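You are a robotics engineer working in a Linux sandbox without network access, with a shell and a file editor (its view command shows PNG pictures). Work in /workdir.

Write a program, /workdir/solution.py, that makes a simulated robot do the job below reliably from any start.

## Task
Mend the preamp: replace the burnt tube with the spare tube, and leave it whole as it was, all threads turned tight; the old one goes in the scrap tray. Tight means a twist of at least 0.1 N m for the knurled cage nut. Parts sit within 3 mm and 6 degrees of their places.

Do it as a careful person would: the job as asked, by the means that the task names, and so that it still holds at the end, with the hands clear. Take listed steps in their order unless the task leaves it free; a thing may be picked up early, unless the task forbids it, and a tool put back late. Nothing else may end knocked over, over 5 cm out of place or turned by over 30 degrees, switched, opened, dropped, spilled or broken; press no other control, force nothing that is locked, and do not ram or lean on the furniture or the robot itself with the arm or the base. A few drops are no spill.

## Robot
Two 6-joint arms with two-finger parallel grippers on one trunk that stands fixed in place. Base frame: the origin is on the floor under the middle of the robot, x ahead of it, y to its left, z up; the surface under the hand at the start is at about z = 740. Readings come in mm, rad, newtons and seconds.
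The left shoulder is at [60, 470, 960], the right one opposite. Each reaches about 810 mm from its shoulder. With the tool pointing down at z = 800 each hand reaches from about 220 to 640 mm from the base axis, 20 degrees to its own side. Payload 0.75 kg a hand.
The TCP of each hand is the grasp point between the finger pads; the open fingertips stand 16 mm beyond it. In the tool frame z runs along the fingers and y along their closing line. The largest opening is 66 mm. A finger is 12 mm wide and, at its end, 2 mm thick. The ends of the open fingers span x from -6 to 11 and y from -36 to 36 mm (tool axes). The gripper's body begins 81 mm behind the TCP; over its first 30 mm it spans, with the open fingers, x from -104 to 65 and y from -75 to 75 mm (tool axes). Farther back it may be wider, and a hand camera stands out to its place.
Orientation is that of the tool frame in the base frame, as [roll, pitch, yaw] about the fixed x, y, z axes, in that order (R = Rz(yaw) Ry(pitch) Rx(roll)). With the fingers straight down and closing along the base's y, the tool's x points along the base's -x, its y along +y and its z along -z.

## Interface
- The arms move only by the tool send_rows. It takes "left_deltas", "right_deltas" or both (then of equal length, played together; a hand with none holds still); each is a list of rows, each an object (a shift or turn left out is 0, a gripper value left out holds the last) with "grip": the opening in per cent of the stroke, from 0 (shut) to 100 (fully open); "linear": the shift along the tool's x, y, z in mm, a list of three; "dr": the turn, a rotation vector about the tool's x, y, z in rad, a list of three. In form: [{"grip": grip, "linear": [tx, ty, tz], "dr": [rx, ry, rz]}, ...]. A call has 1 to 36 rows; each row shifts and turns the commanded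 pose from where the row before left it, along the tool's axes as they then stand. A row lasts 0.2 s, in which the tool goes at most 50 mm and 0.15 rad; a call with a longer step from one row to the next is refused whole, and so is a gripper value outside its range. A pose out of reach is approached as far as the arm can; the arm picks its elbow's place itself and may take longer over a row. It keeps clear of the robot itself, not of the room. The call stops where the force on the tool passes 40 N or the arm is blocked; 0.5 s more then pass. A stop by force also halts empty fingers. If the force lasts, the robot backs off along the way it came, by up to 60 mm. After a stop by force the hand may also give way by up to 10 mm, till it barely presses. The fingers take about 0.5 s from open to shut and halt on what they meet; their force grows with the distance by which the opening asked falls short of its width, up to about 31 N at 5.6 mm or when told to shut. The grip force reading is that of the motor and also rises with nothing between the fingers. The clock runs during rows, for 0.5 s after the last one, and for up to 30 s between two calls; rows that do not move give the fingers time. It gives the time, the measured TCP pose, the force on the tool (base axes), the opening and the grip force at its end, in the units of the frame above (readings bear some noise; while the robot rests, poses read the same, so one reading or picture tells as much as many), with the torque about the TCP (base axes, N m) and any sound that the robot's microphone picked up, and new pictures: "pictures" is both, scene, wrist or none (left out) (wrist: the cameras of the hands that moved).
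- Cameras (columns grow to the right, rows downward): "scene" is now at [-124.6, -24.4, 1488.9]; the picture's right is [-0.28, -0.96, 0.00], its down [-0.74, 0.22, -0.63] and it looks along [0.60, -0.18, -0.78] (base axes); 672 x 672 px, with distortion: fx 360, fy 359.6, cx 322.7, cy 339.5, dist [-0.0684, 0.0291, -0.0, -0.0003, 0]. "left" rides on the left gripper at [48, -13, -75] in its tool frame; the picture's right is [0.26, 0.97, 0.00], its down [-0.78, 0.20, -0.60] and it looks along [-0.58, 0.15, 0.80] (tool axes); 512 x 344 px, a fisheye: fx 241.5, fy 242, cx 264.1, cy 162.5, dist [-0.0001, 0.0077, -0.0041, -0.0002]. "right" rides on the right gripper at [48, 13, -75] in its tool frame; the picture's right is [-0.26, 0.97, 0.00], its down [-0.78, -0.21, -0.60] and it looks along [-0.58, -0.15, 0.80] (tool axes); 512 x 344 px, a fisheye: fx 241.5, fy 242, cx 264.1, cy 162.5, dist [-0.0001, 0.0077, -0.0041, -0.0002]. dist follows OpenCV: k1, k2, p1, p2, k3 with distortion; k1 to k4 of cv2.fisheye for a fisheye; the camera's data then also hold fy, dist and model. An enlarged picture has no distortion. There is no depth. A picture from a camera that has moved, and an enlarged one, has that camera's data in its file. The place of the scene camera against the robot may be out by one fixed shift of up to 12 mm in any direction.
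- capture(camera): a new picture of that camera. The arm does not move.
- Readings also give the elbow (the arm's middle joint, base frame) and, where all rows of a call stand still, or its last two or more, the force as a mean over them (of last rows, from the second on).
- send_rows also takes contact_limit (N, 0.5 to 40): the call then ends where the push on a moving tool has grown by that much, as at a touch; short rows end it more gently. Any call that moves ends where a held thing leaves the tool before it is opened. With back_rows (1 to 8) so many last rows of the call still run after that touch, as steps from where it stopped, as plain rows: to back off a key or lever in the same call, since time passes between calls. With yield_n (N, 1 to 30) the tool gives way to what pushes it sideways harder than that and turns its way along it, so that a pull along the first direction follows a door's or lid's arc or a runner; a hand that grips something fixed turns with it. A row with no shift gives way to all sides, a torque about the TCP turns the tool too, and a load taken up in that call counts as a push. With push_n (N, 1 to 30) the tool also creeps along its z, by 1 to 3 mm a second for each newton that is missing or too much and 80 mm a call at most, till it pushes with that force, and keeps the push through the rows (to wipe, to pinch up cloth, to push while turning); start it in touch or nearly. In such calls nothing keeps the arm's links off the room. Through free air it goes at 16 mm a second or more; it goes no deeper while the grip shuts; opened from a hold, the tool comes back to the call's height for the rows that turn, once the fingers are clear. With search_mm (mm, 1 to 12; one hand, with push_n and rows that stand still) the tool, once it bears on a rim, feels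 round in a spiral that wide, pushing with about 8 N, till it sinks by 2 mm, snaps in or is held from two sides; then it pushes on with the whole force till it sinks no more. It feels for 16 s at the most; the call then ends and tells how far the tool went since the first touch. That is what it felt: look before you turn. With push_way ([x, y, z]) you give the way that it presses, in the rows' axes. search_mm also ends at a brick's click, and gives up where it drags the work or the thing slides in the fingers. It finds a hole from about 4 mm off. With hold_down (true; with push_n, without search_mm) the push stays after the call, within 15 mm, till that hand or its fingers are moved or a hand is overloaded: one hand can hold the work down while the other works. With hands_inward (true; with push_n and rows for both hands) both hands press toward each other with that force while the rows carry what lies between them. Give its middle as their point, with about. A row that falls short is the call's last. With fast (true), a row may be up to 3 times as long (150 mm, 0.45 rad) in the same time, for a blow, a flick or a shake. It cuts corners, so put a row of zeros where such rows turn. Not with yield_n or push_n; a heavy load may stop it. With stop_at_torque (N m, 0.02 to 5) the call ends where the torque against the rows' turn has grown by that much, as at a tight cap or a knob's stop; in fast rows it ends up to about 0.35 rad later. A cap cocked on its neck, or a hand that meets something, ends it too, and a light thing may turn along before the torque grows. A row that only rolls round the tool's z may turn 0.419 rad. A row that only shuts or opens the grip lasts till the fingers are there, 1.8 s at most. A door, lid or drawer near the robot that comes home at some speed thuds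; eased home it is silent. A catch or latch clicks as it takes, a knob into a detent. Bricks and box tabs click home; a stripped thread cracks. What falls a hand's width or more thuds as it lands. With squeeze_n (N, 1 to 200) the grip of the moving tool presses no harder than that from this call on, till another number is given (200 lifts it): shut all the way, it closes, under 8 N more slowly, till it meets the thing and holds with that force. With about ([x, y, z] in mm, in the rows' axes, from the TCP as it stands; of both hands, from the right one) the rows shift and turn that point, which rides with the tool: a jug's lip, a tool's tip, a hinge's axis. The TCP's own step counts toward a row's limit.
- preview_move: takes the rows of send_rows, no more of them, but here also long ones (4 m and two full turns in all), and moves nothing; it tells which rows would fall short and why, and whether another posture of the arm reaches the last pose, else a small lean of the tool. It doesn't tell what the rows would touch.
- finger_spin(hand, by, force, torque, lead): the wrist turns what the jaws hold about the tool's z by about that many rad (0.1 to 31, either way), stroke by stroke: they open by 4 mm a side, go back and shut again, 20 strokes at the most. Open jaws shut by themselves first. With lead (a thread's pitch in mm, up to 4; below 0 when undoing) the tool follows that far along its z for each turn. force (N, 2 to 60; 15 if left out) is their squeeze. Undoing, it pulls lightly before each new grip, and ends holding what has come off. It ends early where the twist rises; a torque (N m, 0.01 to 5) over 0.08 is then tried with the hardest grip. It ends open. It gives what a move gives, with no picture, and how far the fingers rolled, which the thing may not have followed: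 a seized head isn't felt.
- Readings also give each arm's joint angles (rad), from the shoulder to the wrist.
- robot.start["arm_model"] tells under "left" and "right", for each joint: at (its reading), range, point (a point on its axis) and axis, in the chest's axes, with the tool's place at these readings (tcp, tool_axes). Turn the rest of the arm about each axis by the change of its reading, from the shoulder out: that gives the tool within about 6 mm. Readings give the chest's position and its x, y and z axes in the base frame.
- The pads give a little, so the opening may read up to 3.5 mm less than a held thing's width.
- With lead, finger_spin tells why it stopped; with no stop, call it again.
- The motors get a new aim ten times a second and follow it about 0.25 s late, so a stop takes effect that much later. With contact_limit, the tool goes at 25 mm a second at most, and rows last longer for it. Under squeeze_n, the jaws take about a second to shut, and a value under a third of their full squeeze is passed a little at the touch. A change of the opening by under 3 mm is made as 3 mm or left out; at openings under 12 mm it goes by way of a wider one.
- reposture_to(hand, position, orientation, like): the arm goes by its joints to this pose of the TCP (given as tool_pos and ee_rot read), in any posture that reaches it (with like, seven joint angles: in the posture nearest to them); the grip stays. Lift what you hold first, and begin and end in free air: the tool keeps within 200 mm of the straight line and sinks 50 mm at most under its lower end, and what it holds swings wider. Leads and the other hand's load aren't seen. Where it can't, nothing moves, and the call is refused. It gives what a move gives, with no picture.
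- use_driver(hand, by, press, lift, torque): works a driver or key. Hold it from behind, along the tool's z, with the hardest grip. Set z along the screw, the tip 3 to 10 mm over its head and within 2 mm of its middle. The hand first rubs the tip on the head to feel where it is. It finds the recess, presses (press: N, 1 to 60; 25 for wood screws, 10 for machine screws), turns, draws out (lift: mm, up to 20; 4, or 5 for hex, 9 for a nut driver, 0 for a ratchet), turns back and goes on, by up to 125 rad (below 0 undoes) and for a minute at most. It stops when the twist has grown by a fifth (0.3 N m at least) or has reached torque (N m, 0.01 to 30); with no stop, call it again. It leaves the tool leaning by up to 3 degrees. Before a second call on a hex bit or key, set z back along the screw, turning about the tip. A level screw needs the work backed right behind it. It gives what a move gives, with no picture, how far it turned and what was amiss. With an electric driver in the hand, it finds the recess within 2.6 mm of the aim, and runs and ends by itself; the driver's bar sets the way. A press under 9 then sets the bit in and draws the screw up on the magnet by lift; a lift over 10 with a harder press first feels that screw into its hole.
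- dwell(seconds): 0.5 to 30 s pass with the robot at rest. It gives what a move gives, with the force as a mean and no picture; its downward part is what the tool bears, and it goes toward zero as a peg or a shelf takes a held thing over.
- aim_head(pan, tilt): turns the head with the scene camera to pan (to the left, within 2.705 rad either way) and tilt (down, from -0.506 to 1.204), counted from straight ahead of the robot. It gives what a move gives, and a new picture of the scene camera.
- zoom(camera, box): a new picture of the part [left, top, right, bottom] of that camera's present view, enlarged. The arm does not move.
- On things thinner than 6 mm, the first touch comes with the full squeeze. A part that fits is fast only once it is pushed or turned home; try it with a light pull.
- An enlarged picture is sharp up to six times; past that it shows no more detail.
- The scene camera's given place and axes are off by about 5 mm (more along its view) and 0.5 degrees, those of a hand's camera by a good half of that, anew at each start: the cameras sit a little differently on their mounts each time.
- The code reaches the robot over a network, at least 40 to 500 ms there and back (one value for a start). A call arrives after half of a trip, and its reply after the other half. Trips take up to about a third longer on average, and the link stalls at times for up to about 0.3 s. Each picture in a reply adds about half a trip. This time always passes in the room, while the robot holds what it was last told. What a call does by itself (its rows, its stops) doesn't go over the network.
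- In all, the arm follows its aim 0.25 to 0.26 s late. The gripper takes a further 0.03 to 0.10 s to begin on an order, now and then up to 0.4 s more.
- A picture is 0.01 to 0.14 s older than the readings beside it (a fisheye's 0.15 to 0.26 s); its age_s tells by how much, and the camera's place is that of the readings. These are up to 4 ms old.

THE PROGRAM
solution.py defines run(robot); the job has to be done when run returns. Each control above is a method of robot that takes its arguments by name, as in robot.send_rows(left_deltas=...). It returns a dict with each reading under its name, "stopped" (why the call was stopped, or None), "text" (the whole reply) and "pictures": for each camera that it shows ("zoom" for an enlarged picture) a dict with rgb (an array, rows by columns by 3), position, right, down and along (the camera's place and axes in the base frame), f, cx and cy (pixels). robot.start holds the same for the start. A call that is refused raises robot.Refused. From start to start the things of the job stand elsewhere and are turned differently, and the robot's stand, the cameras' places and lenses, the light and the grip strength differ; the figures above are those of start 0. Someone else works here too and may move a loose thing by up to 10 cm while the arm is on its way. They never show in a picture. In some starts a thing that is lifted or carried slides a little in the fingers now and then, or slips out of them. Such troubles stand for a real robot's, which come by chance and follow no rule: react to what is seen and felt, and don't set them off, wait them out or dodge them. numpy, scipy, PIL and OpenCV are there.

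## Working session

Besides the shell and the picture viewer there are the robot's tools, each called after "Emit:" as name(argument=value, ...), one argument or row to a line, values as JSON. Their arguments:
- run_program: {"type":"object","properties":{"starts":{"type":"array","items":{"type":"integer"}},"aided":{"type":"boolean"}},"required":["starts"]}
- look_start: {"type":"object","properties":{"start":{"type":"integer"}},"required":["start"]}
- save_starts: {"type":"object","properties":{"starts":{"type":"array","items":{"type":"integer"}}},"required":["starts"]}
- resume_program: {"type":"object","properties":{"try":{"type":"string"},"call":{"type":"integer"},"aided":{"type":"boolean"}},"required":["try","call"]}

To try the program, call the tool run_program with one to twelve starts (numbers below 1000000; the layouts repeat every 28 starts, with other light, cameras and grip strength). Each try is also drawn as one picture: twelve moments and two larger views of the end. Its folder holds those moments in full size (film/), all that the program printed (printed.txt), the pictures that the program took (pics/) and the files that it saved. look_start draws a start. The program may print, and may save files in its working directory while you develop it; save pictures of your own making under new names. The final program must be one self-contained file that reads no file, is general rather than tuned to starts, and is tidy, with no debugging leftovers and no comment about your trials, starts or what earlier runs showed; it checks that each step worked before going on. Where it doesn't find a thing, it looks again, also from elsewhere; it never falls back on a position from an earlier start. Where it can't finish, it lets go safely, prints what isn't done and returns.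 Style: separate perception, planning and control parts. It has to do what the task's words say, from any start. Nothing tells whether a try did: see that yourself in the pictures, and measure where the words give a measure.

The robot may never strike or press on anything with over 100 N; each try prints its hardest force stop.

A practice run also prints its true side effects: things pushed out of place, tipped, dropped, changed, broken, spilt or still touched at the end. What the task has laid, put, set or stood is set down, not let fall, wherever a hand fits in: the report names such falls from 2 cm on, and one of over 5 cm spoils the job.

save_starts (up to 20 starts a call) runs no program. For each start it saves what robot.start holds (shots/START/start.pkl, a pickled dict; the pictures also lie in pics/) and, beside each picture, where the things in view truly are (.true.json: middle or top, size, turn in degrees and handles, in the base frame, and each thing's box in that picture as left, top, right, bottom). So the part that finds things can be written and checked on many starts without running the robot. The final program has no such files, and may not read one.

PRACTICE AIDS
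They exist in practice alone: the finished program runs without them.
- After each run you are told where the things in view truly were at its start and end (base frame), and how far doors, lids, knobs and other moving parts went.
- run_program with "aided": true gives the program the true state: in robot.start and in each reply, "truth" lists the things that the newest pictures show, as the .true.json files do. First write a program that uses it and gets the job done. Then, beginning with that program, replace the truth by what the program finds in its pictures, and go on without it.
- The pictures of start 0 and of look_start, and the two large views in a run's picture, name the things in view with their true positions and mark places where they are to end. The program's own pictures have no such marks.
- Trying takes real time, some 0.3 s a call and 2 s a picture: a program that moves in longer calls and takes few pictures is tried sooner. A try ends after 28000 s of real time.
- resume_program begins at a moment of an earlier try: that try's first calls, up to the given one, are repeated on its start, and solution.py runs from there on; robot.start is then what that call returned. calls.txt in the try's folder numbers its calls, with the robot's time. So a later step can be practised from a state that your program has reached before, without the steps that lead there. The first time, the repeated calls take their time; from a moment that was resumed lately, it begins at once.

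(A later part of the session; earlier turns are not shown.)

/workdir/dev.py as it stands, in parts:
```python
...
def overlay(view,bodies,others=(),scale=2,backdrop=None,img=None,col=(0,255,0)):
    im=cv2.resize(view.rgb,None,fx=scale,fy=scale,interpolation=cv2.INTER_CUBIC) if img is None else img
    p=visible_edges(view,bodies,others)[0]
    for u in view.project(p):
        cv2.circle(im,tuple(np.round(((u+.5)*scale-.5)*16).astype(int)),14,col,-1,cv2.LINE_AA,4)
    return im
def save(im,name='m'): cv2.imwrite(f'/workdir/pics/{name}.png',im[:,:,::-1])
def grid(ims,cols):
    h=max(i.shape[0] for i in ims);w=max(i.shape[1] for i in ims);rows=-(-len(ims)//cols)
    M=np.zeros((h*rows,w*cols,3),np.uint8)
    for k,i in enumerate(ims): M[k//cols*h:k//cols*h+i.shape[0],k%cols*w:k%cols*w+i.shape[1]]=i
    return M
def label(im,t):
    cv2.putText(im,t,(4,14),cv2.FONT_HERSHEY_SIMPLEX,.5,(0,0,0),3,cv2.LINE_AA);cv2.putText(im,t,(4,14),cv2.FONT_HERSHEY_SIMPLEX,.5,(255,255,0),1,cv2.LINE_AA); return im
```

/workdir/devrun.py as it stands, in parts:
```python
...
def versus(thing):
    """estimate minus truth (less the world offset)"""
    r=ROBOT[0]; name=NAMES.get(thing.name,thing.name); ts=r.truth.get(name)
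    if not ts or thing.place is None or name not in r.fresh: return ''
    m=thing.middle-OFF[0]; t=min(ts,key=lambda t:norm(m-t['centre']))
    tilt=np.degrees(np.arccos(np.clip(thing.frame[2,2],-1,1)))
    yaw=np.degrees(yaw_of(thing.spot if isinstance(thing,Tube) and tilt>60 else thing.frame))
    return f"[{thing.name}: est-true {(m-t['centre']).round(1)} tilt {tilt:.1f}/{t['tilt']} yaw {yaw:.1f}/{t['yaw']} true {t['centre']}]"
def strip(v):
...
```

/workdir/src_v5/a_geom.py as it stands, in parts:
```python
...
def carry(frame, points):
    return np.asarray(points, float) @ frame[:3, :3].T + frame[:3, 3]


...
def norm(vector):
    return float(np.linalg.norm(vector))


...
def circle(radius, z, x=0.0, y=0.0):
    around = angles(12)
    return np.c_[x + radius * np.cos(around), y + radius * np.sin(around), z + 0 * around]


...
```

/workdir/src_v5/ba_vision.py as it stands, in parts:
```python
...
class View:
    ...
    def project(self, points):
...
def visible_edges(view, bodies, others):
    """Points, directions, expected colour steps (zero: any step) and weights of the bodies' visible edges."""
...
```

```bash
cd /workdir; sed -n 1,32p src/bd_fallen.py; cat dev.py; cat > t40.py <<'EOF'
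from dev import *
import sys
def load(run,n):
    cls,g,S,f=pickle.load(open(f'/workdir/runs/{run}/fallen{n:03}.pkl','rb'))
    for v,o in S: v.tones=cv2.GaussianBlur(np.sqrt(v.rgb.astype(np.float32)/255),(0,0),0.7)
    return cls,g,S,f
if __name__=='__main__':
    ims=[]
    for n in sys.argv[2:]:
        cls,g,S,f=load(sys.argv[1],int(n))
        for v,o in S[:3]:
            im=overlay(v,[(cls.solids,f if f is not None else g[0])],o,scale=1)
            ims.append(cv2.resize(im,(520,int(520*im.shape[0]/im.shape[1]))))
    H=max(i.shape[0] for i in ims); ims=[np.pad(i,((0,H-i.shape[0]),(0,0),(0,0))) for i in ims]
    save(np.vstack([np.hstack(ims[i:i+3]) for i in range(0,len(ims),3)]))
EOF
python t40.py 044_start86 448 590
```

```text
# ======================================================================
# Perception: a part that has fallen and may lie in any way
# ======================================================================

FALL_RANGE, VOXEL = 170.0, 4.0


class Sighting(Shades):
    """A picture with the bodies that are known to stand in it; covers spoil all that is in line with them."""

    def __init__(self, view, covers, bodies):
        super().__init__(view, covers)
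        self.others = [*covers, *bodies]
        depth = np.minimum(cast(view.eye, self.rays, bodies)[0], 5000).reshape(self.pixels.shape[:2])
        self.depth = cv2.resize(depth.astype(np.float32), (view.width, view.height), interpolation=cv2.INTER_NEAREST)

    def in_front(self, shade, points):
        """The shade where the points show, and one half where they are hidden."""
        depth = self.view.sample(self.view.project(points), self.depth)
        return np.where(np.linalg.norm(points - self.view.eye, axis=-1) < depth, self.at(shade, points), 0.5)


def colour_guesses(part, sightings, point, count=3):
    """Poses of a nut or the bar round a point, where all pictures show its colour."""
    lines = [np.arange(low, high, VOXEL) for low, high in (*square(pose(point), FALL_RANGE), (TABLE + 3, TABLE + 175))]
    grid = np.stack(np.meshgrid(*lines, indexing="ij"), -1)
    columns = grid.reshape(-1, len(lines[2]), 3)
    scores = np.prod([sighting.in_front(part.shade, columns) for sighting in sightings], axis=0).reshape(grid.shape[:3])
    half, random = part.extent.high[1] - 3, np.random.default_rng(0)
    first, second = random.choice(grid.reshape(-1, 3)[np.argsort(-scores, axis=None)[:1500]], (2, 40000))
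import copy, glob, json, pickle, os, sys
for f in sorted(glob.glob('/workdir/src/*.py')):
    exec(compile(open(f).read(), f, 'exec'))
np.set_printoptions(precision=2,suppress=True,linewidth=170)
def load(png):
    d=json.load(open(png[:-4]+'.json')); d['rgb']=cv2.imread(png)[:,:,::-1].copy(); return View(d)
def overlay(view,bodies,others=(),scale=2,backdrop=None,img=None,col=(0,255,0)):
    im=cv2.resize(view.rgb,None,fx=scale,fy=scale,interpolation=cv2.INTER_CUBIC) if img is None else img
    p=visible_edges(view,bodies,others)[0]
    for u in view.project(p):
        cv2.circle(im,tuple(np.round(((u+.5)*scale-.5)*16).astype(int)),14,col,-1,cv2.LINE_AA,4)
    return im
def save(im,name='m'): cv2.imwrite(f'/workdir/pics/{name}.png',im[:,:,::-1])
def grid(ims,cols):
    h=max(i.shape[0] for i in ims);w=max(i.shape[1] for i in ims);rows=-(-len(ims)//cols)
    M=np.zeros((h*rows,w*cols,3),np.uint8)
    for k,i in enumerate(ims): M[k//cols*h:k//cols*h+i.shape[0],k%cols*w:k%cols*w+i.shape[1]]=i
    return M
def label(im,t):
    cv2.putText(im,t,(4,14),cv2.FONT_HERSHEY_SIMPLEX,.5,(0,0,0),3,cv2.LINE_AA);cv2.putText(im,t,(4,14),cv2.FONT_HERSHEY_SIMPLEX,.5,(255,255,0),1,cv2.LINE_AA); return im
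```

View /workdir/pics/m.png

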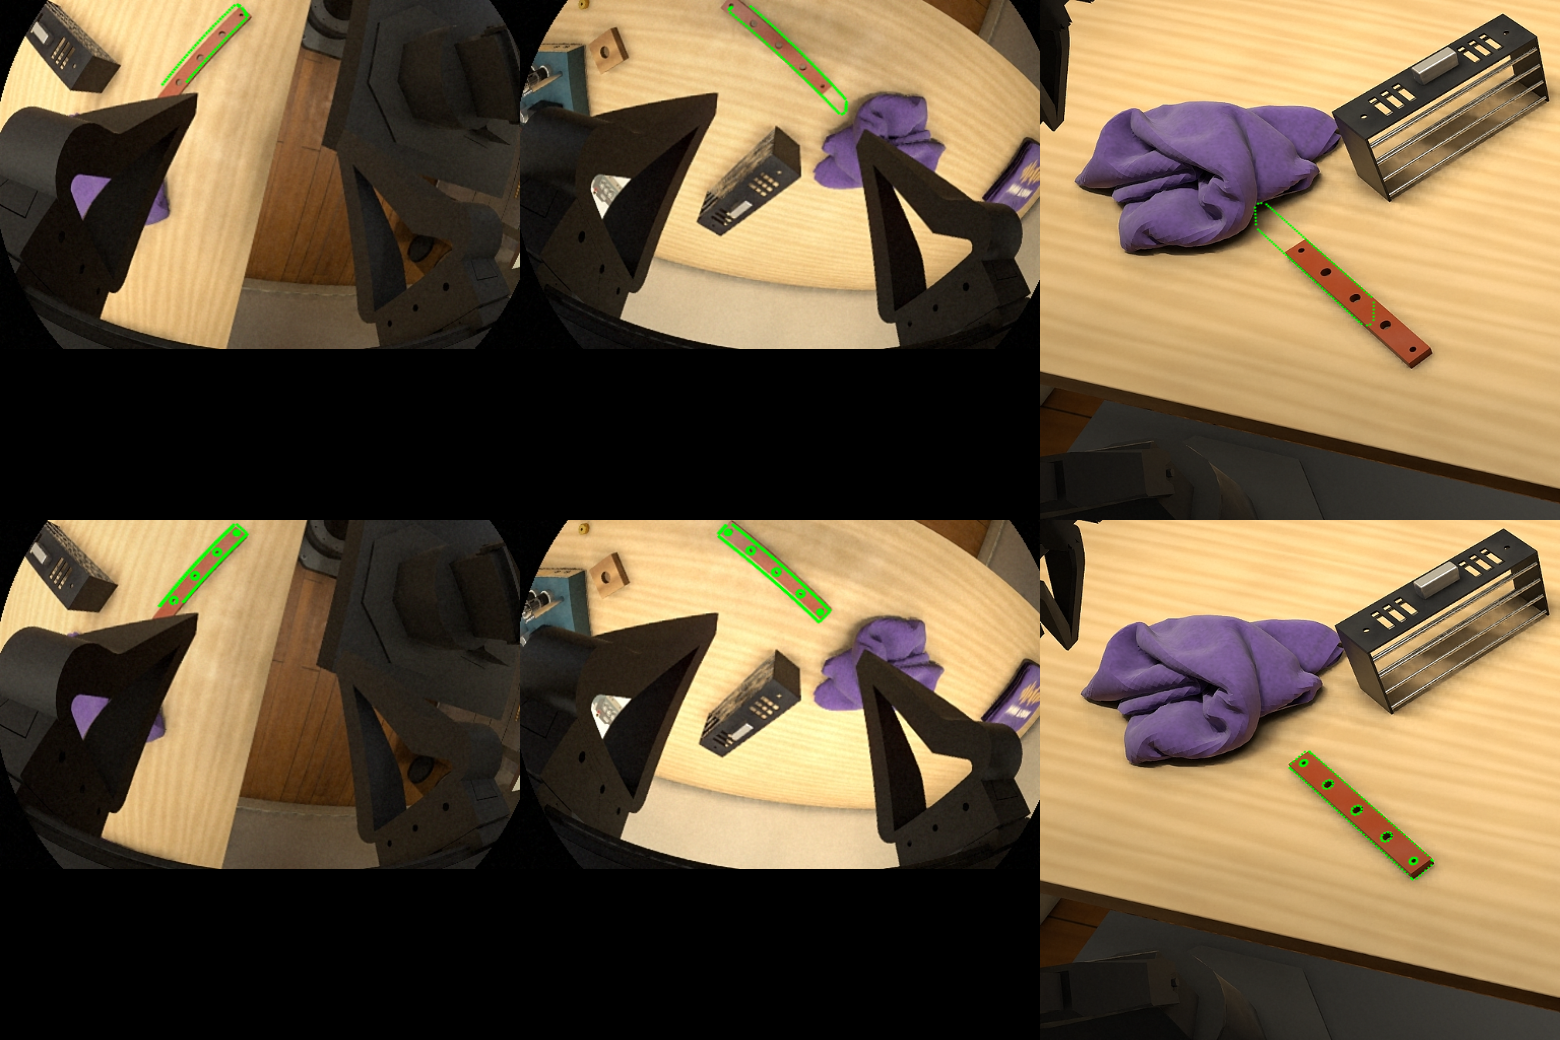

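```bash
cd /workdir; ls runs/044_start87/fallen*; grep -n "pose_of_fallen" runs/044_start87/log.txt; cat > t41.py <<'EOF'
from t40 import *
ims=[]
for n in sys.argv[2:]:
    cls,g,S,f=load(sys.argv[1],int(n)); f=f if f is not None else g[0]
    for v,o in S[:4]:
        c=v.project(carry(f,Z*6)); r=int(v.focal[0]*45/norm(f[:3,3]-v.eye))+4; sc=150/r
        im=overlay(v,[(cls.solids,f)],o,scale=sc) if 0 else cv2.resize(v.rgb,None,fx=sc,fy=sc,interpolation=cv2.INTER_CUBIC)
        for u in v.project(visible_edges(v,[(cls.solids,f)],o)[0]): cv2.circle(im,tuple(np.round((u+.5)*sc-.5).astype(int)),1,(0,255,0),-1)
        im=np.pad(im,((400,400),(400,400),(0,0))); x,y=np.clip((c*sc).astype(int)+400,150,[im.shape[1]-150,im.shape[0]-150])
        ims.append(label(im[y-150:y+150,x-150:x+150].copy(),n))
    while len(ims)%4: ims.append(np.zeros((300,300,3),np.uint8))
save(grid(ims,4))
EOF
python t41.py 044_start87 613 614 758 1050 1051
```

```text
runs/044_start87/fallen1050.pkl
runs/044_start87/fallen1051.pkl
runs/044_start87/fallen117.pkl
runs/044_start87/fallen118.pkl
runs/044_start87/fallen153.pkl
runs/044_start87/fallen154.pkl
runs/044_start87/fallen613.pkl
runs/044_start87/fallen614.pkl
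runs/044_start87/fallen758.pkl
runs/044_start87/fallen762.pkl
runs/044_start87/fallen766.pkl
runs/044_start87/fallen778.pkl
runs/044_start87/fallen782.pkl
runs/044_start87/fallen783.pkl
89:  #117 pose_of_fallen ['0.93/26', '0.91/32', '0.44/34']
91:  #118 pose_of_fallen ['0.60/64', '0.93/28', '0.56/55']
125:  #153 pose_of_fallen ['0.54/58', '0.41/58', '0.83/47']
127:  #154 pose_of_fallen None
580:  #613 pose_of_fallen ['0.66/38', '0.59/31', '0.65/29']
582:  #614 pose_of_fallen ['0.86/59', '0.40/58', '0.84/48']
719:  #758 pose_of_fallen None
723:  #762 pose_of_fallen None
727:  #766 pose_of_fallen None
734:  #778 pose_of_fallen None
738:  #782 pose_of_fallen ['0.43/58', '0.57/52', '0.47/53', '0.82/49']
740:  #783 pose_of_fallen None
973:  #1050 pose_of_fallen ['0.74/58', '0.61/50', '0.57/48']
975:  #1051 pose_of_fallen None
```

View /workdir/pics/m.png

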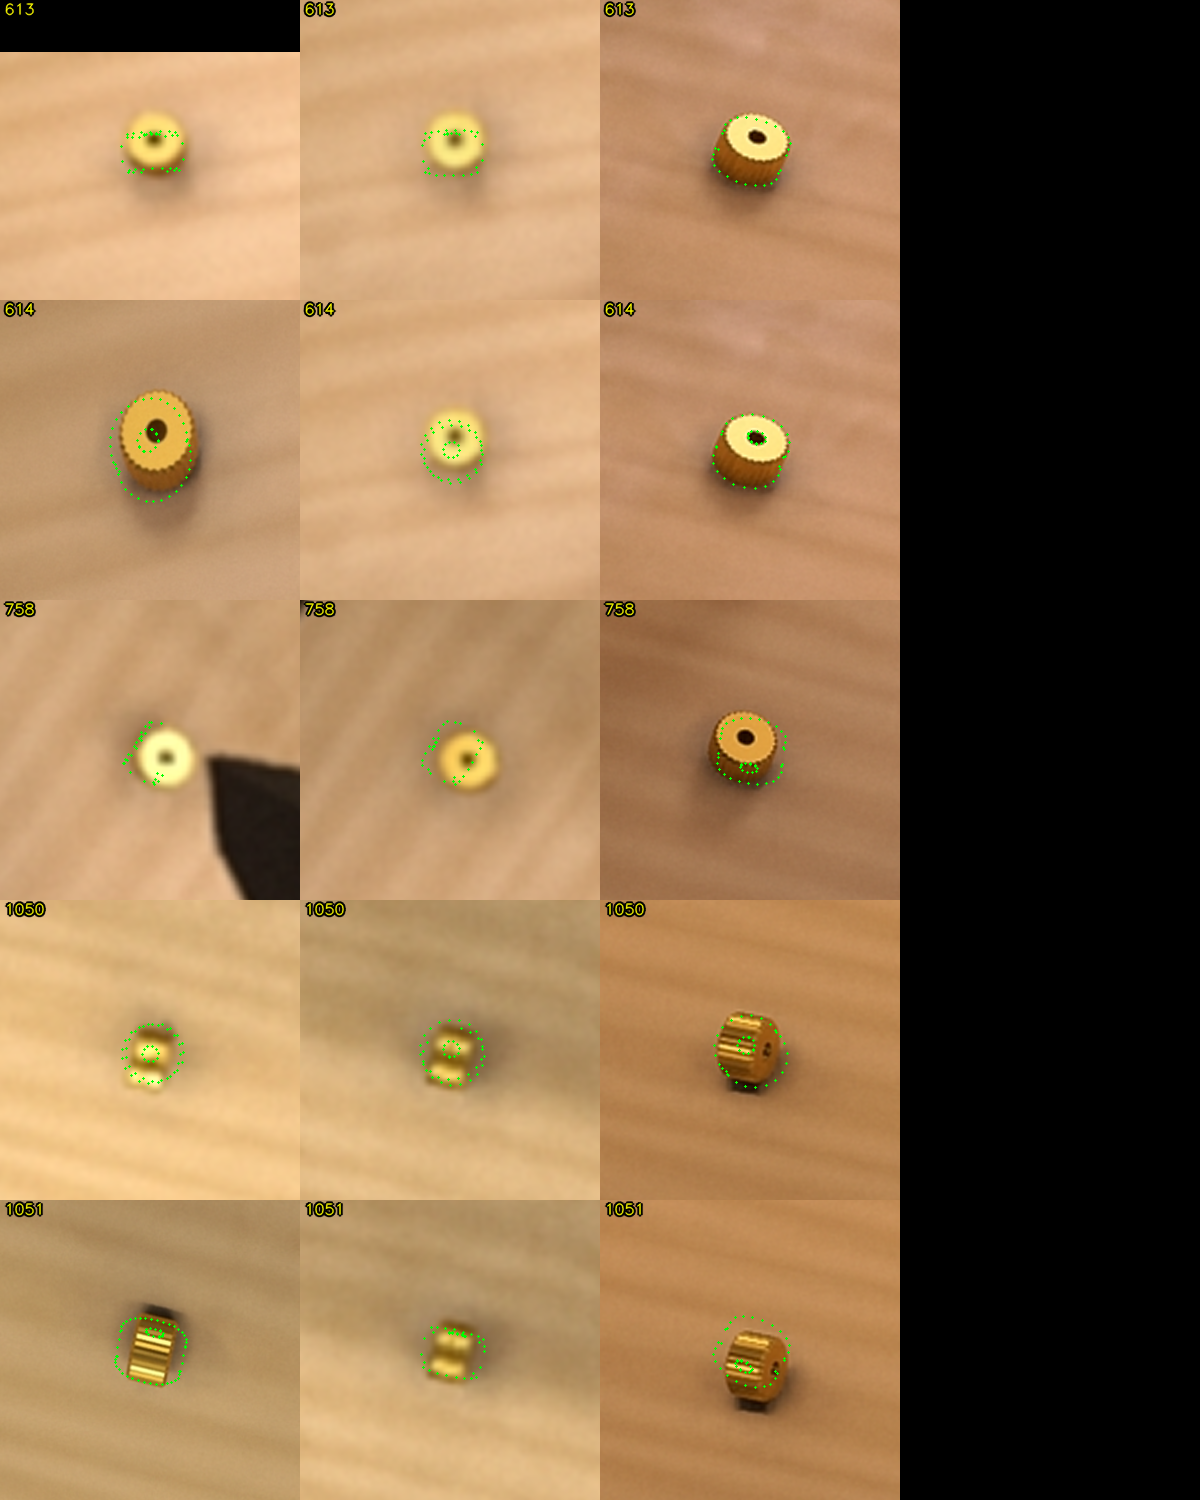

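```bash
cd /workdir; cat t24.py; for i in 27 28 29 30 31 32 33 34 35 36 37 38 39; do echo "## t$i"; head -c 500 t$i.py; echo; done; cat collect.py
```

```text
from dev import *
def sample(s,tag):
    w,part,views,truth,off=pickle.load(open(f'/workdir/runs/038_start{s}/drop_{tag}.pkl','rb'))
    for _,v,_ in views: v.tones=cv2.GaussianBlur(np.sqrt(v.rgb.astype(np.float32)/255),(0,0),0.7)
    P=w.bench.preamp.frame
    ts=[dict(t,at=np.array(t['centre'])+off) for t in truth]
    if isinstance(part,Nut):
        ts=[t for t in ts if (carry(inv(P),t['at'])[1]>0)==(tag=='nut1')]
    return w,part,views,ts[0]
def crop(v,p,mm=40,S=200):
    u=v.project(p); h=mm*v.focal[0]/norm(p-v.eye)
    M=np.array([[2*h/S,0,u[0]-h],[0,2*h/S,u[1]-h]])
    return cv2.warpAffine(v.rgb,M,(S,S),flags=cv2.WARP_INVERSE_MAP|cv2.INTER_CUBIC)
if __name__=='__main__':
    ims=[]
    for a in sys.argv[2:]:
        s,tag=a.split(':'); w,part,views,t=sample(s,tag)
        row=[label(crop(v,t['at'],float(sys.argv[1])),f'{a} {k} {t["tilt"]}') for k,v,_ in views[1:]]
        ims+=row+[row[0]*0]*(5-len(row))
    save(grid(ims,5))
## t27
from t13 import *
import re
def gather(run,side):
    w=pickle.load(open(sorted(glob.glob(f'runs/{run}/ck_*.pkl')+glob.glob(f'runs/{run}/drop*.pkl'))[-1],'rb')); w=w[1] if isinstance(w[0],int) else w[0]
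    h=w.hands[side=='right']
    w0=pickle.load(open(sorted(glob.glob(f'runs/{run}/ck_*.pkl'))[0],'rb'))[1]; m0=w0.hands[side=='right'].mount
    pics=[(p,cv2.imread(p)[:,:,::-1]) for p in sorted(glob.glob(f'runs/{run}/pics/*_{side}.png'))]
    out=[]
    for l in open(f'runs/{run}/log.txt'):
   
## t28
from dev import *
for run,side in (('038_start67','left'),('038_start57','left'),('035_start8','left')):
    K,out=pickle.load(open(f'/tmp/g_{run}_{side}.pkl','rb')); P=out[0][4]; print(run)
    for n,q,rel,g,_ in out[:14]:
        t=P@rel; fk=K.forward(q); M=t@inv(fk)
        rad=unit((fk[:3,3]-K.shoulder)*[1,1,0]); A=np.array([rad,np.cross(Z,rad),Z])
        p=np.r_[fk[:2,3],875]
        print(n,q,'pos',fk[:3,3].round(),'err@cage(rad,tan,z)',(A@(carry(M,p)-p)).round(1),'rot',(1000*A@rotvec(M[:
## t29
from t13 import *
run='038_start67'
K,out=pickle.load(open(f'/tmp/g_{run}_left.pkl','rb'))
w=pickle.load(open(f'runs/{run}/drop_nut0.pkl','rb'))[0]; h=w.hands[0]; M=ArmModel(K); q0=None
for n,q,rel,g,P in out:
    v,bodies,others,pivot,doubt=lo(f'runs/{run}/fit{n:03}.pkl')
    if q0 is not None: M.moved(norm((q-q0)*[500,500,330,200,200,100]))
    q0=q
    print(n,'logged eye',v.eye,'replayed',(M.tool(q)@h.mount)[:3,3],'true',(P@rel@h.mount)[:3,3])
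    v.frame=M.tool(q)@h.mount
    slope,d=M.doub
## t30
from dev import *
for f in sorted(glob.glob('runs/03[58]_*/ck_002.pkl')):
    w=pickle.load(open(f,'rb'))[1]; R=w.hands[0].kinematics.tool[:3,:3]
    print(f[5:16],f'{np.abs(R@R.T-np.eye(3)).max():.1e}',end=' | ')

## t31
from t24 import *
ims=[]
for a,mm in (('58:bar',110),('66:bar',110),('60:bar',110),('59:tube',70),('56:cage',130)):
    s,tag=a.split(':'); w,part,views,t=sample(s,tag)
    row=[label(crop(v,t['at'],mm,250),f'{a} {k} {t["tilt"]}') for k,v,_ in views[1:]]
    ims+=row+[row[0]*0]*(5-len(row))
save(grid(ims,5))

## t32
from t24 import *
import time
from multiprocessing import Pool
Nut.play=0.25; Bar.play=0.12; Cage.play=0.06; Tube.play=0.15
def one(a):
    s,tag=a; w,part,views,t=sample(s,tag); b=w.bench; P=b.preamp.frame
    loc=carry(inv(P),t['at'])
    if isinstance(part,Tube) and loc[2]<30: return None
    t0=time.time()
    things=b.things(part); same=[(o.bulk,o.frame) for o in things if o.shade==part.shade and isinstance(part,(Nut,Bar))]
    S=[Sighting(v,[*cov,*same],[o.body for o in things]) for k,v,co
## t33
from dev import *
import t24
ims=[]
for p in ['040_start58/fit172','040_start58/fit195','040_start58/fit180','040_start58/fit207','035_start2/fit395','035_start2/fit526','035_start2/fit531','035_start2/fit400']:
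    import os
    d,n=p.split('/fit'); c=[f for f in sorted(glob.glob(f'runs/{d}/fit*.pkl')) if int(f[-7:-4])>=int(n)][0]
    v,bodies,others,pivot,spread=pickle.load(open(c,'rb'))
    ims.append(label(t24.crop(v,carry(bodies[0][1],Z*6),18,300),c[5:]))
save(grid(ims,4))

## t34
from t23 import *
for d in sorted(glob.glob('runs/035_*')):
    L=open(d+'/log.txt').read().split('\n')
    for nm in ('left nut','right nut'):
        if f'===== fasten {nm}' not in L: continue
        i=L.index(f'===== fasten {nm}'); tag=L[i+1].split()[1]
        w=ck(d[5:]+f'/ck_{tag}.pkl'); b=w.bench; th=[n for n in b.nuts if n.name==nm][0]; th.wrong_way_up=True
        t=time.time(); obs=b.obstacles(th)
        places=turning_places(w.hands,th,w.parking(th),obs)
        p=plan_carry(w.hands
## t35
from t23 import *
d='runs/035_start37'
L=open(d+'/log.txt').read().split('\n'); i=L.index('===== fasten left nut'); tag=L[i+1].split()[1]
w=ck(d[5:]+f'/ck_{tag}.pkl'); b=w.bench; th=b.nuts[1]; th.wrong_way_up=True; obs=b.obstacles(th)
print(b.preamp.frame[:3,3])
for xy in ((317,189),(300,60),(450,330),(300,-200),(520,-200)):
  for yaw in range(0,360,90):
    th.bearer=None; th.place=flat((*xy,TABLE+3.7),yaw*DEG)@th.turned(Y*np.pi/2); th.hand_to(b.preamp); th.askew=True
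    places=w.parking(th)
 
## t36
from dev import *
def shrink(v,px,dist):
    s=min(1,px*dist/v.focal[0]); u=copy.copy(v)
    u.rgb=cv2.resize(v.rgb,None,fx=s,fy=s,interpolation=cv2.INTER_AREA); u.height,u.width=u.rgb.shape[:2]
    u.focal=v.focal*s; u.centre=s*(v.centre+.5)-.5; u.tones=cv2.GaussianBlur(np.sqrt(u.rgb.astype(np.float32)/255),(0,0),0.7); return u
if __name__=='__main__':
  R=[]
  for d in sorted(glob.glob('runs/035_*')+glob.glob('runs/04*')):
    who={}
    for l in open(d+'/log.txt'):
        if l.strip().starts
## t37
from t36 import *
import t24
ims=[]
for d in sorted(glob.glob('runs/035_*')):
    for l in open(d+'/log.txt'):
        if l.strip().startswith('fit#') and ' fitted ' in l and float(l.split('s=')[1][:4])<0.47:
            f=f'{d}/fit{int(l.split()[0][4:]):03}.pkl'
            v,bodies,others,pivot,spread=pickle.load(open(f,'rb'))
            if getattr(bodies[0][0][0],'radius',0)!=9.7: continue
            im=cv2.imread(f[:-3]+'jpg')[:,:,::-1]; ims.append(label(cv2.resize(im,(220,220)),'         
## t38
from t36 import *
R=[]
def model(hole,r=2.7): return [Nut.bulk[0],Cylinder(0,0,r,(NUT_HEIGHT-.1,NUT_HEIGHT+.05),hole)]
V=[(4,model(tone(95,50,15))),(4,model(SHINY)),(3,model(SHINY)),(3,model(SHINY,2.5)),(2.5,model(SHINY,2.5))]
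for d in sorted(glob.glob('runs/035_*')+glob.glob('runs/04*')):
    who={}
    for l in open(d+'/log.txt'):
        if l.strip().startswith('fit#'): a=l.split(); who[int(a[0][4:])]=a[1]
    for f in sorted(glob.glob(d+'/fit*.pkl')):
        v,bodies,others,pivot,spread=pic
## t39
from t36 import *
ims=[]
for f in ('041_start58/fit202','040_start58/fit145','040_start58/fit149'):
  v,bodies,others,pivot,spread=pickle.load(open(f'runs/{f}.pkl','rb')); bodies=[(Nut.solids,bodies[0][1])]
  for px in (4,2.5):
   for srch in (0,1):
    u=shrink(v,px,norm(v.eye-pivot))
    st=search_picture(u,bodies,others,pivot,6*px) if srch else None
    fit=fit_edges(u,bodies,others,pivot,spread,(10,6,4,3),start=st); print(f,px,srch,round(fit.support,2),fit.twist.round(2))
    ims.append(cv2.
from devrun import *
import devrun
def stations(w):
    P=w.bench.preamp.frame; out=[]
    for side,p in ((0,(-50,40)),(0,(60,110)),(1,(60,-110)),(1,(-50,-40))):
        s=lookout([w.hands[side]],carry(P,(*p,30)),w.bench.obstacles())
        if s: out.append(s)
    return out
def strip(v):
    v=copy.copy(v); v.tones=None; return v
def collect(robot,w,part,tag):
    b=w.bench; views=[]
    w.withdraw()
    views.append(('wide',strip(b.scene_view()),b.arms()))
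    name=NAMES.get(part.name,part.name); truth={}
    def note():
        if name in robot.fresh: truth['t']=robot.truth[name]
    note()
    views.append(('zoom',strip(b.scene_view(b.preamp.corners)),b.arms())); note()
    for hand,p in stations(w):
        hand.grip(STROKE); w.travel(hand,p); v=hand.view(); note()
        views.append((hand.side,strip(v),[hand.fingers(3)]))
    w.withdraw()
    link=w.link; r=link.robot; rep=link.reply; link.robot=None; link.reply=None
    pickle.dump((w,part,views,truth.get('t'),OFF[0]),open(f'drop_{tag}.pkl','wb')); link.robot=r; link.reply=rep
    P=b.preamp.frame
    if not truth: print('DROP',tag,'unseen'); return None
    ts=[dict(t,local=carry(inv(P),np.array(t['centre'])+OFF[0])) for t in truth['t']]
    print('DROP',tag,[(t['local'].round().tolist(),t['yaw'],t['tilt']) for t in ts]); return ts
def drop(w,hand,part,height,rng):
    up=part.seat[2,3]+TABLE+height-part.frame[2,3]
    hand.glide(shifted(hand.frame,Z*up),pace=8)
    hand.held=None; part.lose(); hand.grip(part.width+rng.uniform(4,7),rest=3)
def lift(w,part,rng):
    rise=part.rise; part.rise=rng.uniform(28,45)
    plan=plan_carry(w.hands,part,w.parking(part) if not isinstance(part,Tube) else tray_places(w.bench.tray),w.bench.obstacles(part))
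    w.take(part,plan); h=part.rise; part.rise=rise; drop(w,plan.hand,part,h,rng)
def body(robot,w):
    b=w.bench; rng=np.random.default_rng(int(abs(robot.start['left_tool_pos'][0])*1000)); w.orient()
    for k,nut in enumerate(b.nuts):
        w.unscrew(nut); drop(w,nut.bearer,nut,rng.uniform(36,50),rng); collect(robot,w,nut,f'nut{k}')
    def back(part,ts,lim=14):
        if ts is None: return False
        d=ts[0]['local']-carry(part.seat,(part.extent.low+part.extent.high)/2)
        if norm(d[:2])<5 and abs(d[2])<lim and ts[0]['tilt']<8:
            part.bearer,part.place=b.preamp,shifted(part.seat,Z*max(0,d[2])); return True
    lift(w,b.cage,rng)
    if not back(b.cage,collect(robot,w,b.cage,'cage')): return
    b.preamp.doubt=3; w.remove(b.cage)
    lift(w,b.bar,rng); ts=collect(robot,w,b.bar,'bar')
    if back(b.bar,ts): b.preamp.doubt=3; w.remove(b.bar)
    elif ts is None or ts[0]['local'][2]>75: return
    b.preamp.doubt=3
    lift(w,b.tubes[1],rng); collect(robot,w,b.tubes[1],'tube')
```

```bash
cd /workdir; sed -n 236,300p runs/044_start91/log.txt | grep -E "=====|Setback|INJECT|find_|plan_carry|locate|search|lay_by|pose_of" | sed 's/  */ /g; s/ F \[.*//; s/est-true//' | cut -c1-170 | head -40; grep -m2 "search spare" runs/044_start91/log.txt; echo; sed -n 195,340p runs/044_start89/log.txt | grep -E "=====|Setback|INJECT|find_|plan_carry|locate|search|pose_of" | sed 's/  */ /g; s/ F \[.*//; s/est-true//' | cut -c1-170 | head -60;  grep -m2 "search spare" runs/044_start89/log.txt
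```

```text
INJECTED tube 42
Setback while trying to lay the burnt tube in the scrap tray: the tube has been dropped on purpose.
===== recover
 fit#270 find_preamp n=849 s=0.65 [ 0.6 -0.5 -0.2] [-0. -0. -0.6]
 #270 t454 find_preamp True [404.69 7.79 740. ] yaw -0.56 offset [-1.84 -2.5 0. ] fix [-5.6 0.2 -4.6] [-0. -0.4 0. ]
===== find_fallen tube
 #279 pose_of_fallen None
 #279 t466 find_fallen tube False askew False edge False 
 #283 pose_of_fallen None
 #283 t472 find_fallen tube False askew False edge False 
 #288 pose_of_fallen None
 #288 t487 find_fallen tube False askew False edge False 
 fit#290 lay_by_picture n=43 s=0.33 [ 2.2 -2.3 -0.1] [-0.1 -0. 16.5]
 fit#290 lay_by_picture n=54 s=0.23 [ -7.3 -15.6 -0.2] [-0.3 0.1 10.1]
 fit#291 lay_by_picture n=42 s=0.38 [-1.3 -3. 0.2] [-0.4 0. 8.9]
 fit#291 lay_by_picture n=62 s=0.31 [10. 2. 0.5] [ -0.4 0.2 -14.4]
 #291 t487 search tube False 
 fit#295 lay_by_picture n=59 s=0.31 [-2.3 0.4 0.3] [-0.2 0.1 12.4]
 fit#295 lay_by_picture n=50 s=0.24 [11.9 14.2 0.5] [ -0.1 0.1 -11. ]
 fit#296 lay_by_picture n=44 s=0.31 [ 1.3 -8.4 0.1] [-0. -0. 14.6]
 fit#296 lay_by_picture n=46 s=0.43 [13.5 15.9 0.5] [ -0.3 0.2 -11.9]
 #296 t500 search tube False 
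 fit#301 lay_by_picture n=67 s=0.33 [ 2.1 -10.5 -0.7] [ -0. 0.1 -16.7]
 fit#301 lay_by_picture n=68 s=0.28 [-0.6 -9.4 -0.3] [ 0. -0. -5.5]
 #301 t509 search tube False 
 fit#307 lay_by_picture n=48 s=0.45 [6.8 5.4 0.6] [-0.1 -0. 18. ]
 fit#307 lay_by_picture n=67 s=0.28 [ 5. -1.8 0.1] [-0.1 0. 6.4]
 fit#308 lay_by_picture n=44 s=0.09 [-5.1 12.9 -0.3] [-0. -0.1 -5.8]
 fit#308 lay_by_picture n=42 s=0.10 [-6.1 8.8 -0.2] [-0.1 -0.2 -9.7]
 fit#309 lay_by_picture n=53 s=0.10 [ 1.1 -3.2 0.1] [-0. 0.1 0.8]
 fit#309 lay_by_picture n=53 s=0.06 [ -3.9 -14.8 0.8] [-0. 0. -0.2]
 #309 t521 search tube True [tube:  [-6.4 19. -0.4] tilt 92.5/93 yaw -102.0/-64.0 true [326.0, 38.0, 754.0]]
===== scrap
 #310 t521 plan_carry tube r 2.2: [316. 46. 762.] lean 23 az -102 camdn e1.4 r0.3 -> [ 407. -214. 768.] lean 18 az 87 camdn e1.5 r-0.2
 fit#315 lay_by_picture n=80 s=0.40 [ 4.3 -0.3 -1.3] [-0.2 -0. 13. ]
 fit#315 lay_by_picture n=80 s=0.36 [-1.1 -1.9 -1.3] [-0.8 -0. 2.2]
 #315 t537 locate True [tube:  [-2.1 18.5 -0.4] tilt 92.5/93 yaw -88.7/-64.0 true [326.0, 38.0, 754.0]]
 #318 t540 locate True [tube:  [-2.5 17.5 -0.4] tilt 92.5/93 yaw -89.2/-64.0 true [326.0, 39.0, 754.0]]
 fit#322 lay_by_picture n=52 s=0.31 [-4.6 7.2 -1.1] [-0.4 0.1 -7.6]
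 fit#322 lay_by_picture n=34 s=0.57 [-0.6 12.2 -0.8] [-0.7 0.2 -2.3]
  #16 t11 search spare tube True [spare tube: est-true [-3.8  3.2 -0.4] tilt 92.5/93 yaw 89.4/169.0 true [325.0, 94.0, 754.0]]
  #350 t582 search spare tube False [spare tube: est-true [-91.8 298.2  -4.4] tilt 92.5/92 yaw 89.4/-8.0 true [413.0, -201.0, 758.0]]

INJECTED tube 47
Setback while trying to lay the burnt tube in the scrap tray: the tube has been dropped on purpose.
===== recover
 fit#246 find_preamp n=900 s=0.65 [ 0.7 -2.1 -0.1] [-0.1 -0.1 -0.2]
 #246 t372 find_preamp True [404.75 57.91 740. ] yaw -0.22 offset [-1.89 -2.06 0. ] fix [-0.5 -5.6 -0.7] [ 0.4 -0. -0. ]
===== find_fallen tube
 #255 pose_of_fallen None
 #255 t384 find_fallen tube False askew False edge False 
 #259 pose_of_fallen None
 #259 t390 find_fallen tube False askew False edge False 
 #264 pose_of_fallen None
 #264 t404 find_fallen tube False askew False edge False 
 #267 t404 search tube False 
 #272 t414 search tube False 
 #280 t421 search tube False 
 #285 t429 search tube True [tube:  [-139. 103. -50.4] tilt 92.5/91 yaw 140.9/-4.0 true [437.0, 88.0, 804.0]]
===== scrap
 #286 t429 plan_carry NONE
 #286 t429 plan_carry tube l 13.2: [291. 191. 761.] lean 12 az -141 camdn e2.0 r-0.3 -> [290. 41. 761.] lean 3 az -90 camdn e1.4 r-0.0
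 #290 t441 locate True [tube:  [-138.9 101.3 -50.4] tilt 92.5/91 yaw 140.9/-4.0 true [437.0, 88.0, 804.0]]
 #293 t444 locate True [tube:  [-139.2 101.4 -50.4] tilt 92.5/91 yaw 140.9/-4.0 true [437.0, 88.0, 804.0]]
INJECTED tube 43
Setback while trying to lay the burnt tube in the scrap tray: the tube has been dropped on purpose.
===== recover
 fit#307 find_preamp n=893 s=0.64 [ 0.8 1.8 -0.2] [-0. -0. -0.2]
 #307 t462 find_preamp True [404.83 57.88 740. ] yaw -0.23 offset [-1.89 -2.06 0. ] fix [-0.3 -5.9 -0.4] [ 0.5 -0. -0. ]
===== find_fallen tube
 #310 t462 search tube False 
 #318 t471 search tube False 
 #324 t476 search tube False 
 #328 t482 search tube False 
 #336 t487 search tube False 
 #340 t493 search tube False 
 #348 t498 search tube False 
 #356 t508 search tube False 
 #361 t518 search tube False 
Setback while trying to find where the tube fell: the tube was not found.
===== recover
 fit#366 find_preamp n=892 s=0.64 [ 0.8 -2.3 0.1] [-0. -0. -0.2]
 #366 t524 find_preamp True [404.77 57.87 740. ] yaw -0.23 offset [-1.89 -2.06 0. ] fix [-0.3 -6.2 -0.5] [ 0.5 -0. -0. ]
===== scrap
 #369 t524 search tube False 
  #13 t10 search spare tube True [spare tube: est-true [ 1.1  0.1 -0.4] tilt 92.5/93 yaw 142.1/-137.0 true [298.0, 188.0, 754.0]]
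  #445 t626 search spare tube False [spare tube: est-true [-109.9  355.1   -4.4] tilt 92.5/92 yaw 142.1/-1.0 true [409.0, -167.0, 758.0]]
```

```bash
cd /workdir; grep -nE "search (spare|tube) " runs/044_start89/log.txt | head -8 | cut -c1-160; sed -n 222,240p runs/044_start89/log.txt | cut -c1-140; python - <<'EOF'
from PIL import Image
import glob
def pic(run,n):
    f=sorted(glob.glob(f'/workdir/runs/{run}/pics/{n:03}_*.png'))[0]; i=Image.open(f); return i.resize((500,int(500*i.height/i.width)))
ims=[pic('044_start91',n) for n in (270,279,283)]+[pic('044_start89',n) for n in (246,255,259)]
M=Image.new('RGB',(1500,1000))
for k,i in enumerate(ims): M.paste(i,(k%3*500,k//3*500))
M.save('/workdir/pics/m.png')
EOF
```

```text
11:  #12 t10 search tube stand True 
14:  #13 t10 search spare tube True [spare tube: est-true [ 1.1  0.1 -0.4] tilt 92.5/93 yaw 142.1/-137.0 true [298.0, 188.0, 754.0]]
222:  #267 t404 search tube False 
228:  #272 t414 search tube False 
238:  #280 t421 search tube False 
242:  #285 t429 search tube True [tube: est-true [-139.   103.   -50.4] tilt 92.5/91 yaw 140.9/-4.0 true [437.0, 88.0, 804.0]]
275:  #310 t462 search tube False 
285:  #318 t471 search tube False 
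  #267 t404 search tube False 
  #268 t413 go right [ 250. -550. 1080.] miss [-0.8 -0.6  0.9] [-0.1  0.6  0.2] q [-0.35 -0.48  1.97 -0.05  1.66 -0.46]
   fit#271 lay_by_picture n=60 s=0.21 [-1.1  0.2  0. ] [ -0.   -0.  -16.5]
   fit#271 lay_by_picture n=73 s=0.20 [-4.9  0.4 -0.2] [ -0.    0.  -12.7]
   fit#272 lay_by_picture n=72 s=0.12 [  2.  -12.4  -0.7] [-0.1  0.1 13.5]
   fit#272 lay_by_picture n=64 s=0.19 [13.3 13.1  1.3] [ 0.2 -0.2  4.2]
  #272 t414 search tube False 
  #274 t420 go left [372. 186. 970.] miss [-0.5 -2.1  0.9] [ 0.1 -0.3 -0.2] q [ 0.73  0.25  1.55  0.    1.35 -0.13]
   fit#277 lay_by_picture n=45 s=0.16 [ 0.4 -4.1  0.3] [-0.   0.   6.6]
   fit#277 lay_by_picture n=76 s=0.12 [ -5.9 -12.    0.1] [ -0.2   0.2 -10.6]
   fit#278 lay_by_picture n=52 s=0.10 [ 0.2 -0.3  0. ] [-0.  -0.2 -5.7]
   fit#278 lay_by_picture n=45 s=0.17 [-12.6  10.4   0.1] [ 0.  -0.   2.7]
   fit#279 lay_by_picture n=52 s=0.10 [-0.3 -3.7  0.2] [-0.   0.2  5.6]
   fit#279 lay_by_picture n=45 s=0.10 [ -6.  -14.4   1.1] [-0.  -0.2 -8.6]
   fit#280 lay_by_picture n=51 s=0.11 [2.6 8.3 0.1] [  0.   -0.  -14.8]
   fit#280 lay_by_picture n=46 s=0.04 [ 9.  16.4 -0.1] [ 0.3 -0.1 12.3]
  #280 t421 search tube False 
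  #282 t428 go left [367.  25. 959.] miss [-1.1 -1.3  2.7] [-0.2 -0.1  0.2] q [0.86 0.44 1.36 0.33 1.03 2.23]
   fit#285 lay_by_picture n=59 s=0.33 [-10.6   4.3  -0.8] [-0.1 -0.2  2.2]Traceback (most recent call last):
  File "<stdin>", line 5, in <module>
  File "<stdin>", line 4, in pic
IndexError: list index out of range
```

View /workdir/pics/m.png

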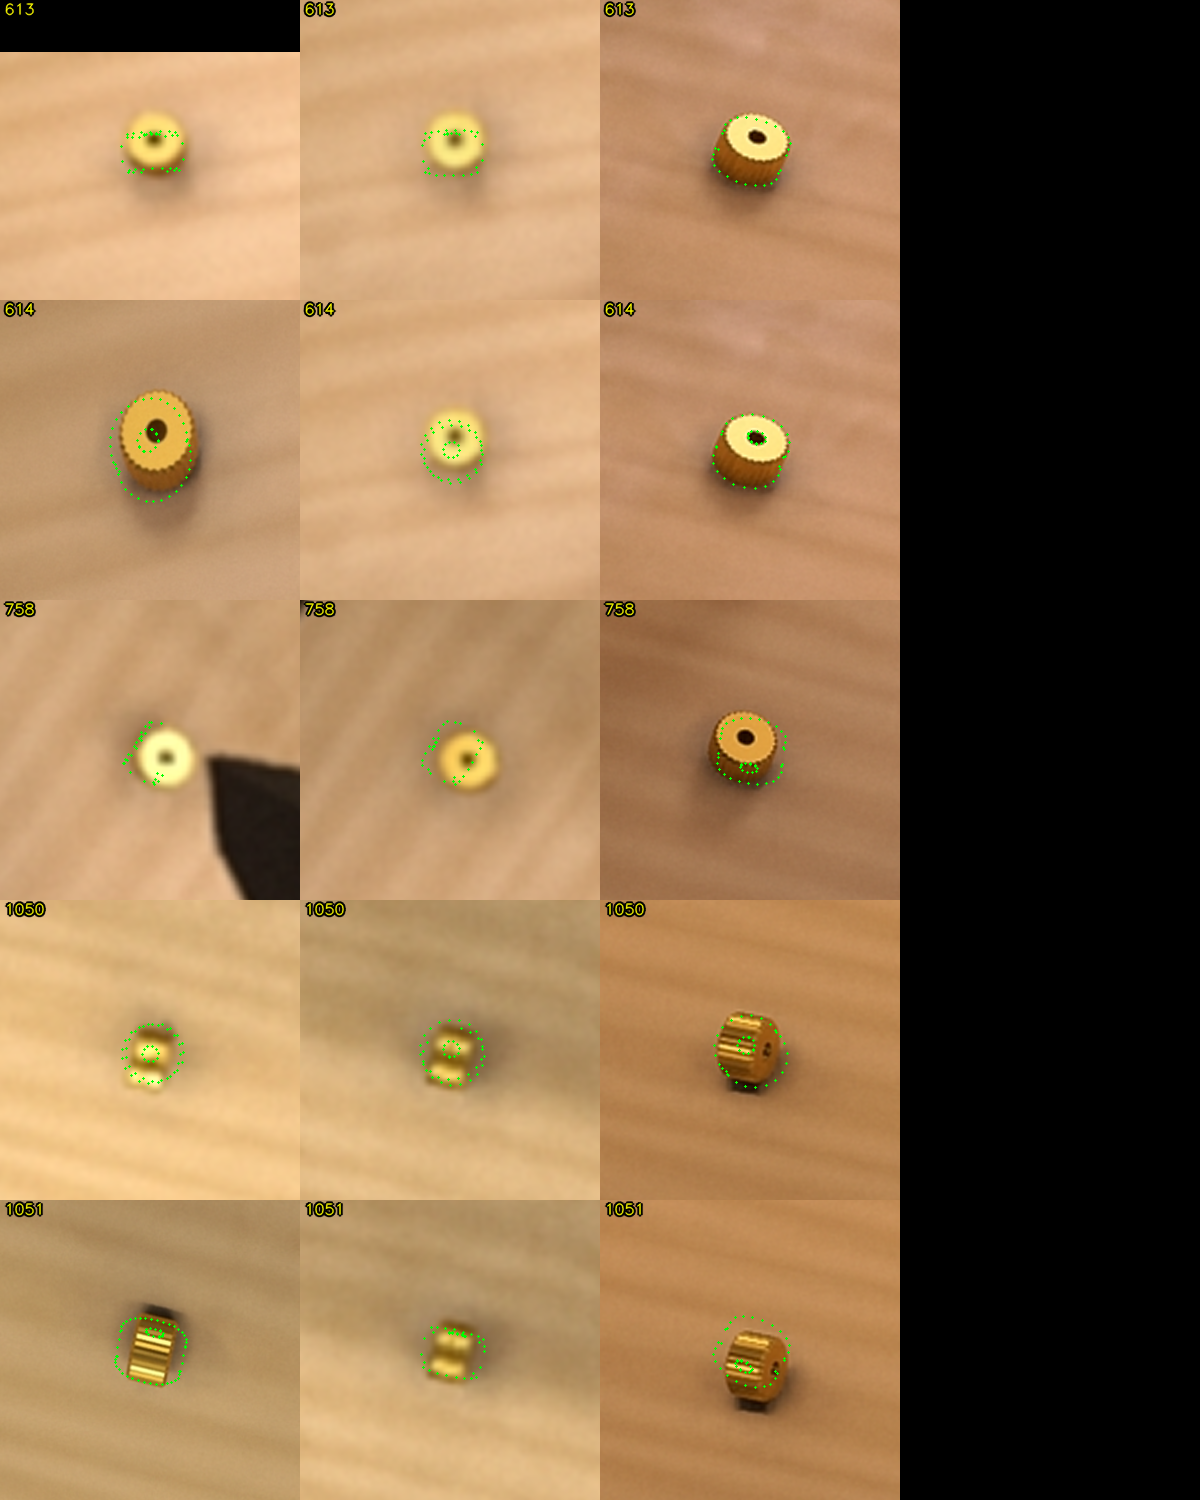

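```bash
cd /workdir; python t40.py 044_start91 279 && cp pics/m.png pics/a.png; python t40.py 044_start89 255; python -c "
from PIL import Image
a,b=Image.open('/workdir/pics/a.png'),Image.open('/workdir/pics/m.png'); M=Image.new('RGB',(a.width,a.height+b.height)); M.paste(a); M.paste(b,(0,a.height)); M.save('/workdir/pics/m.png')"
```

```text
(no output)
```

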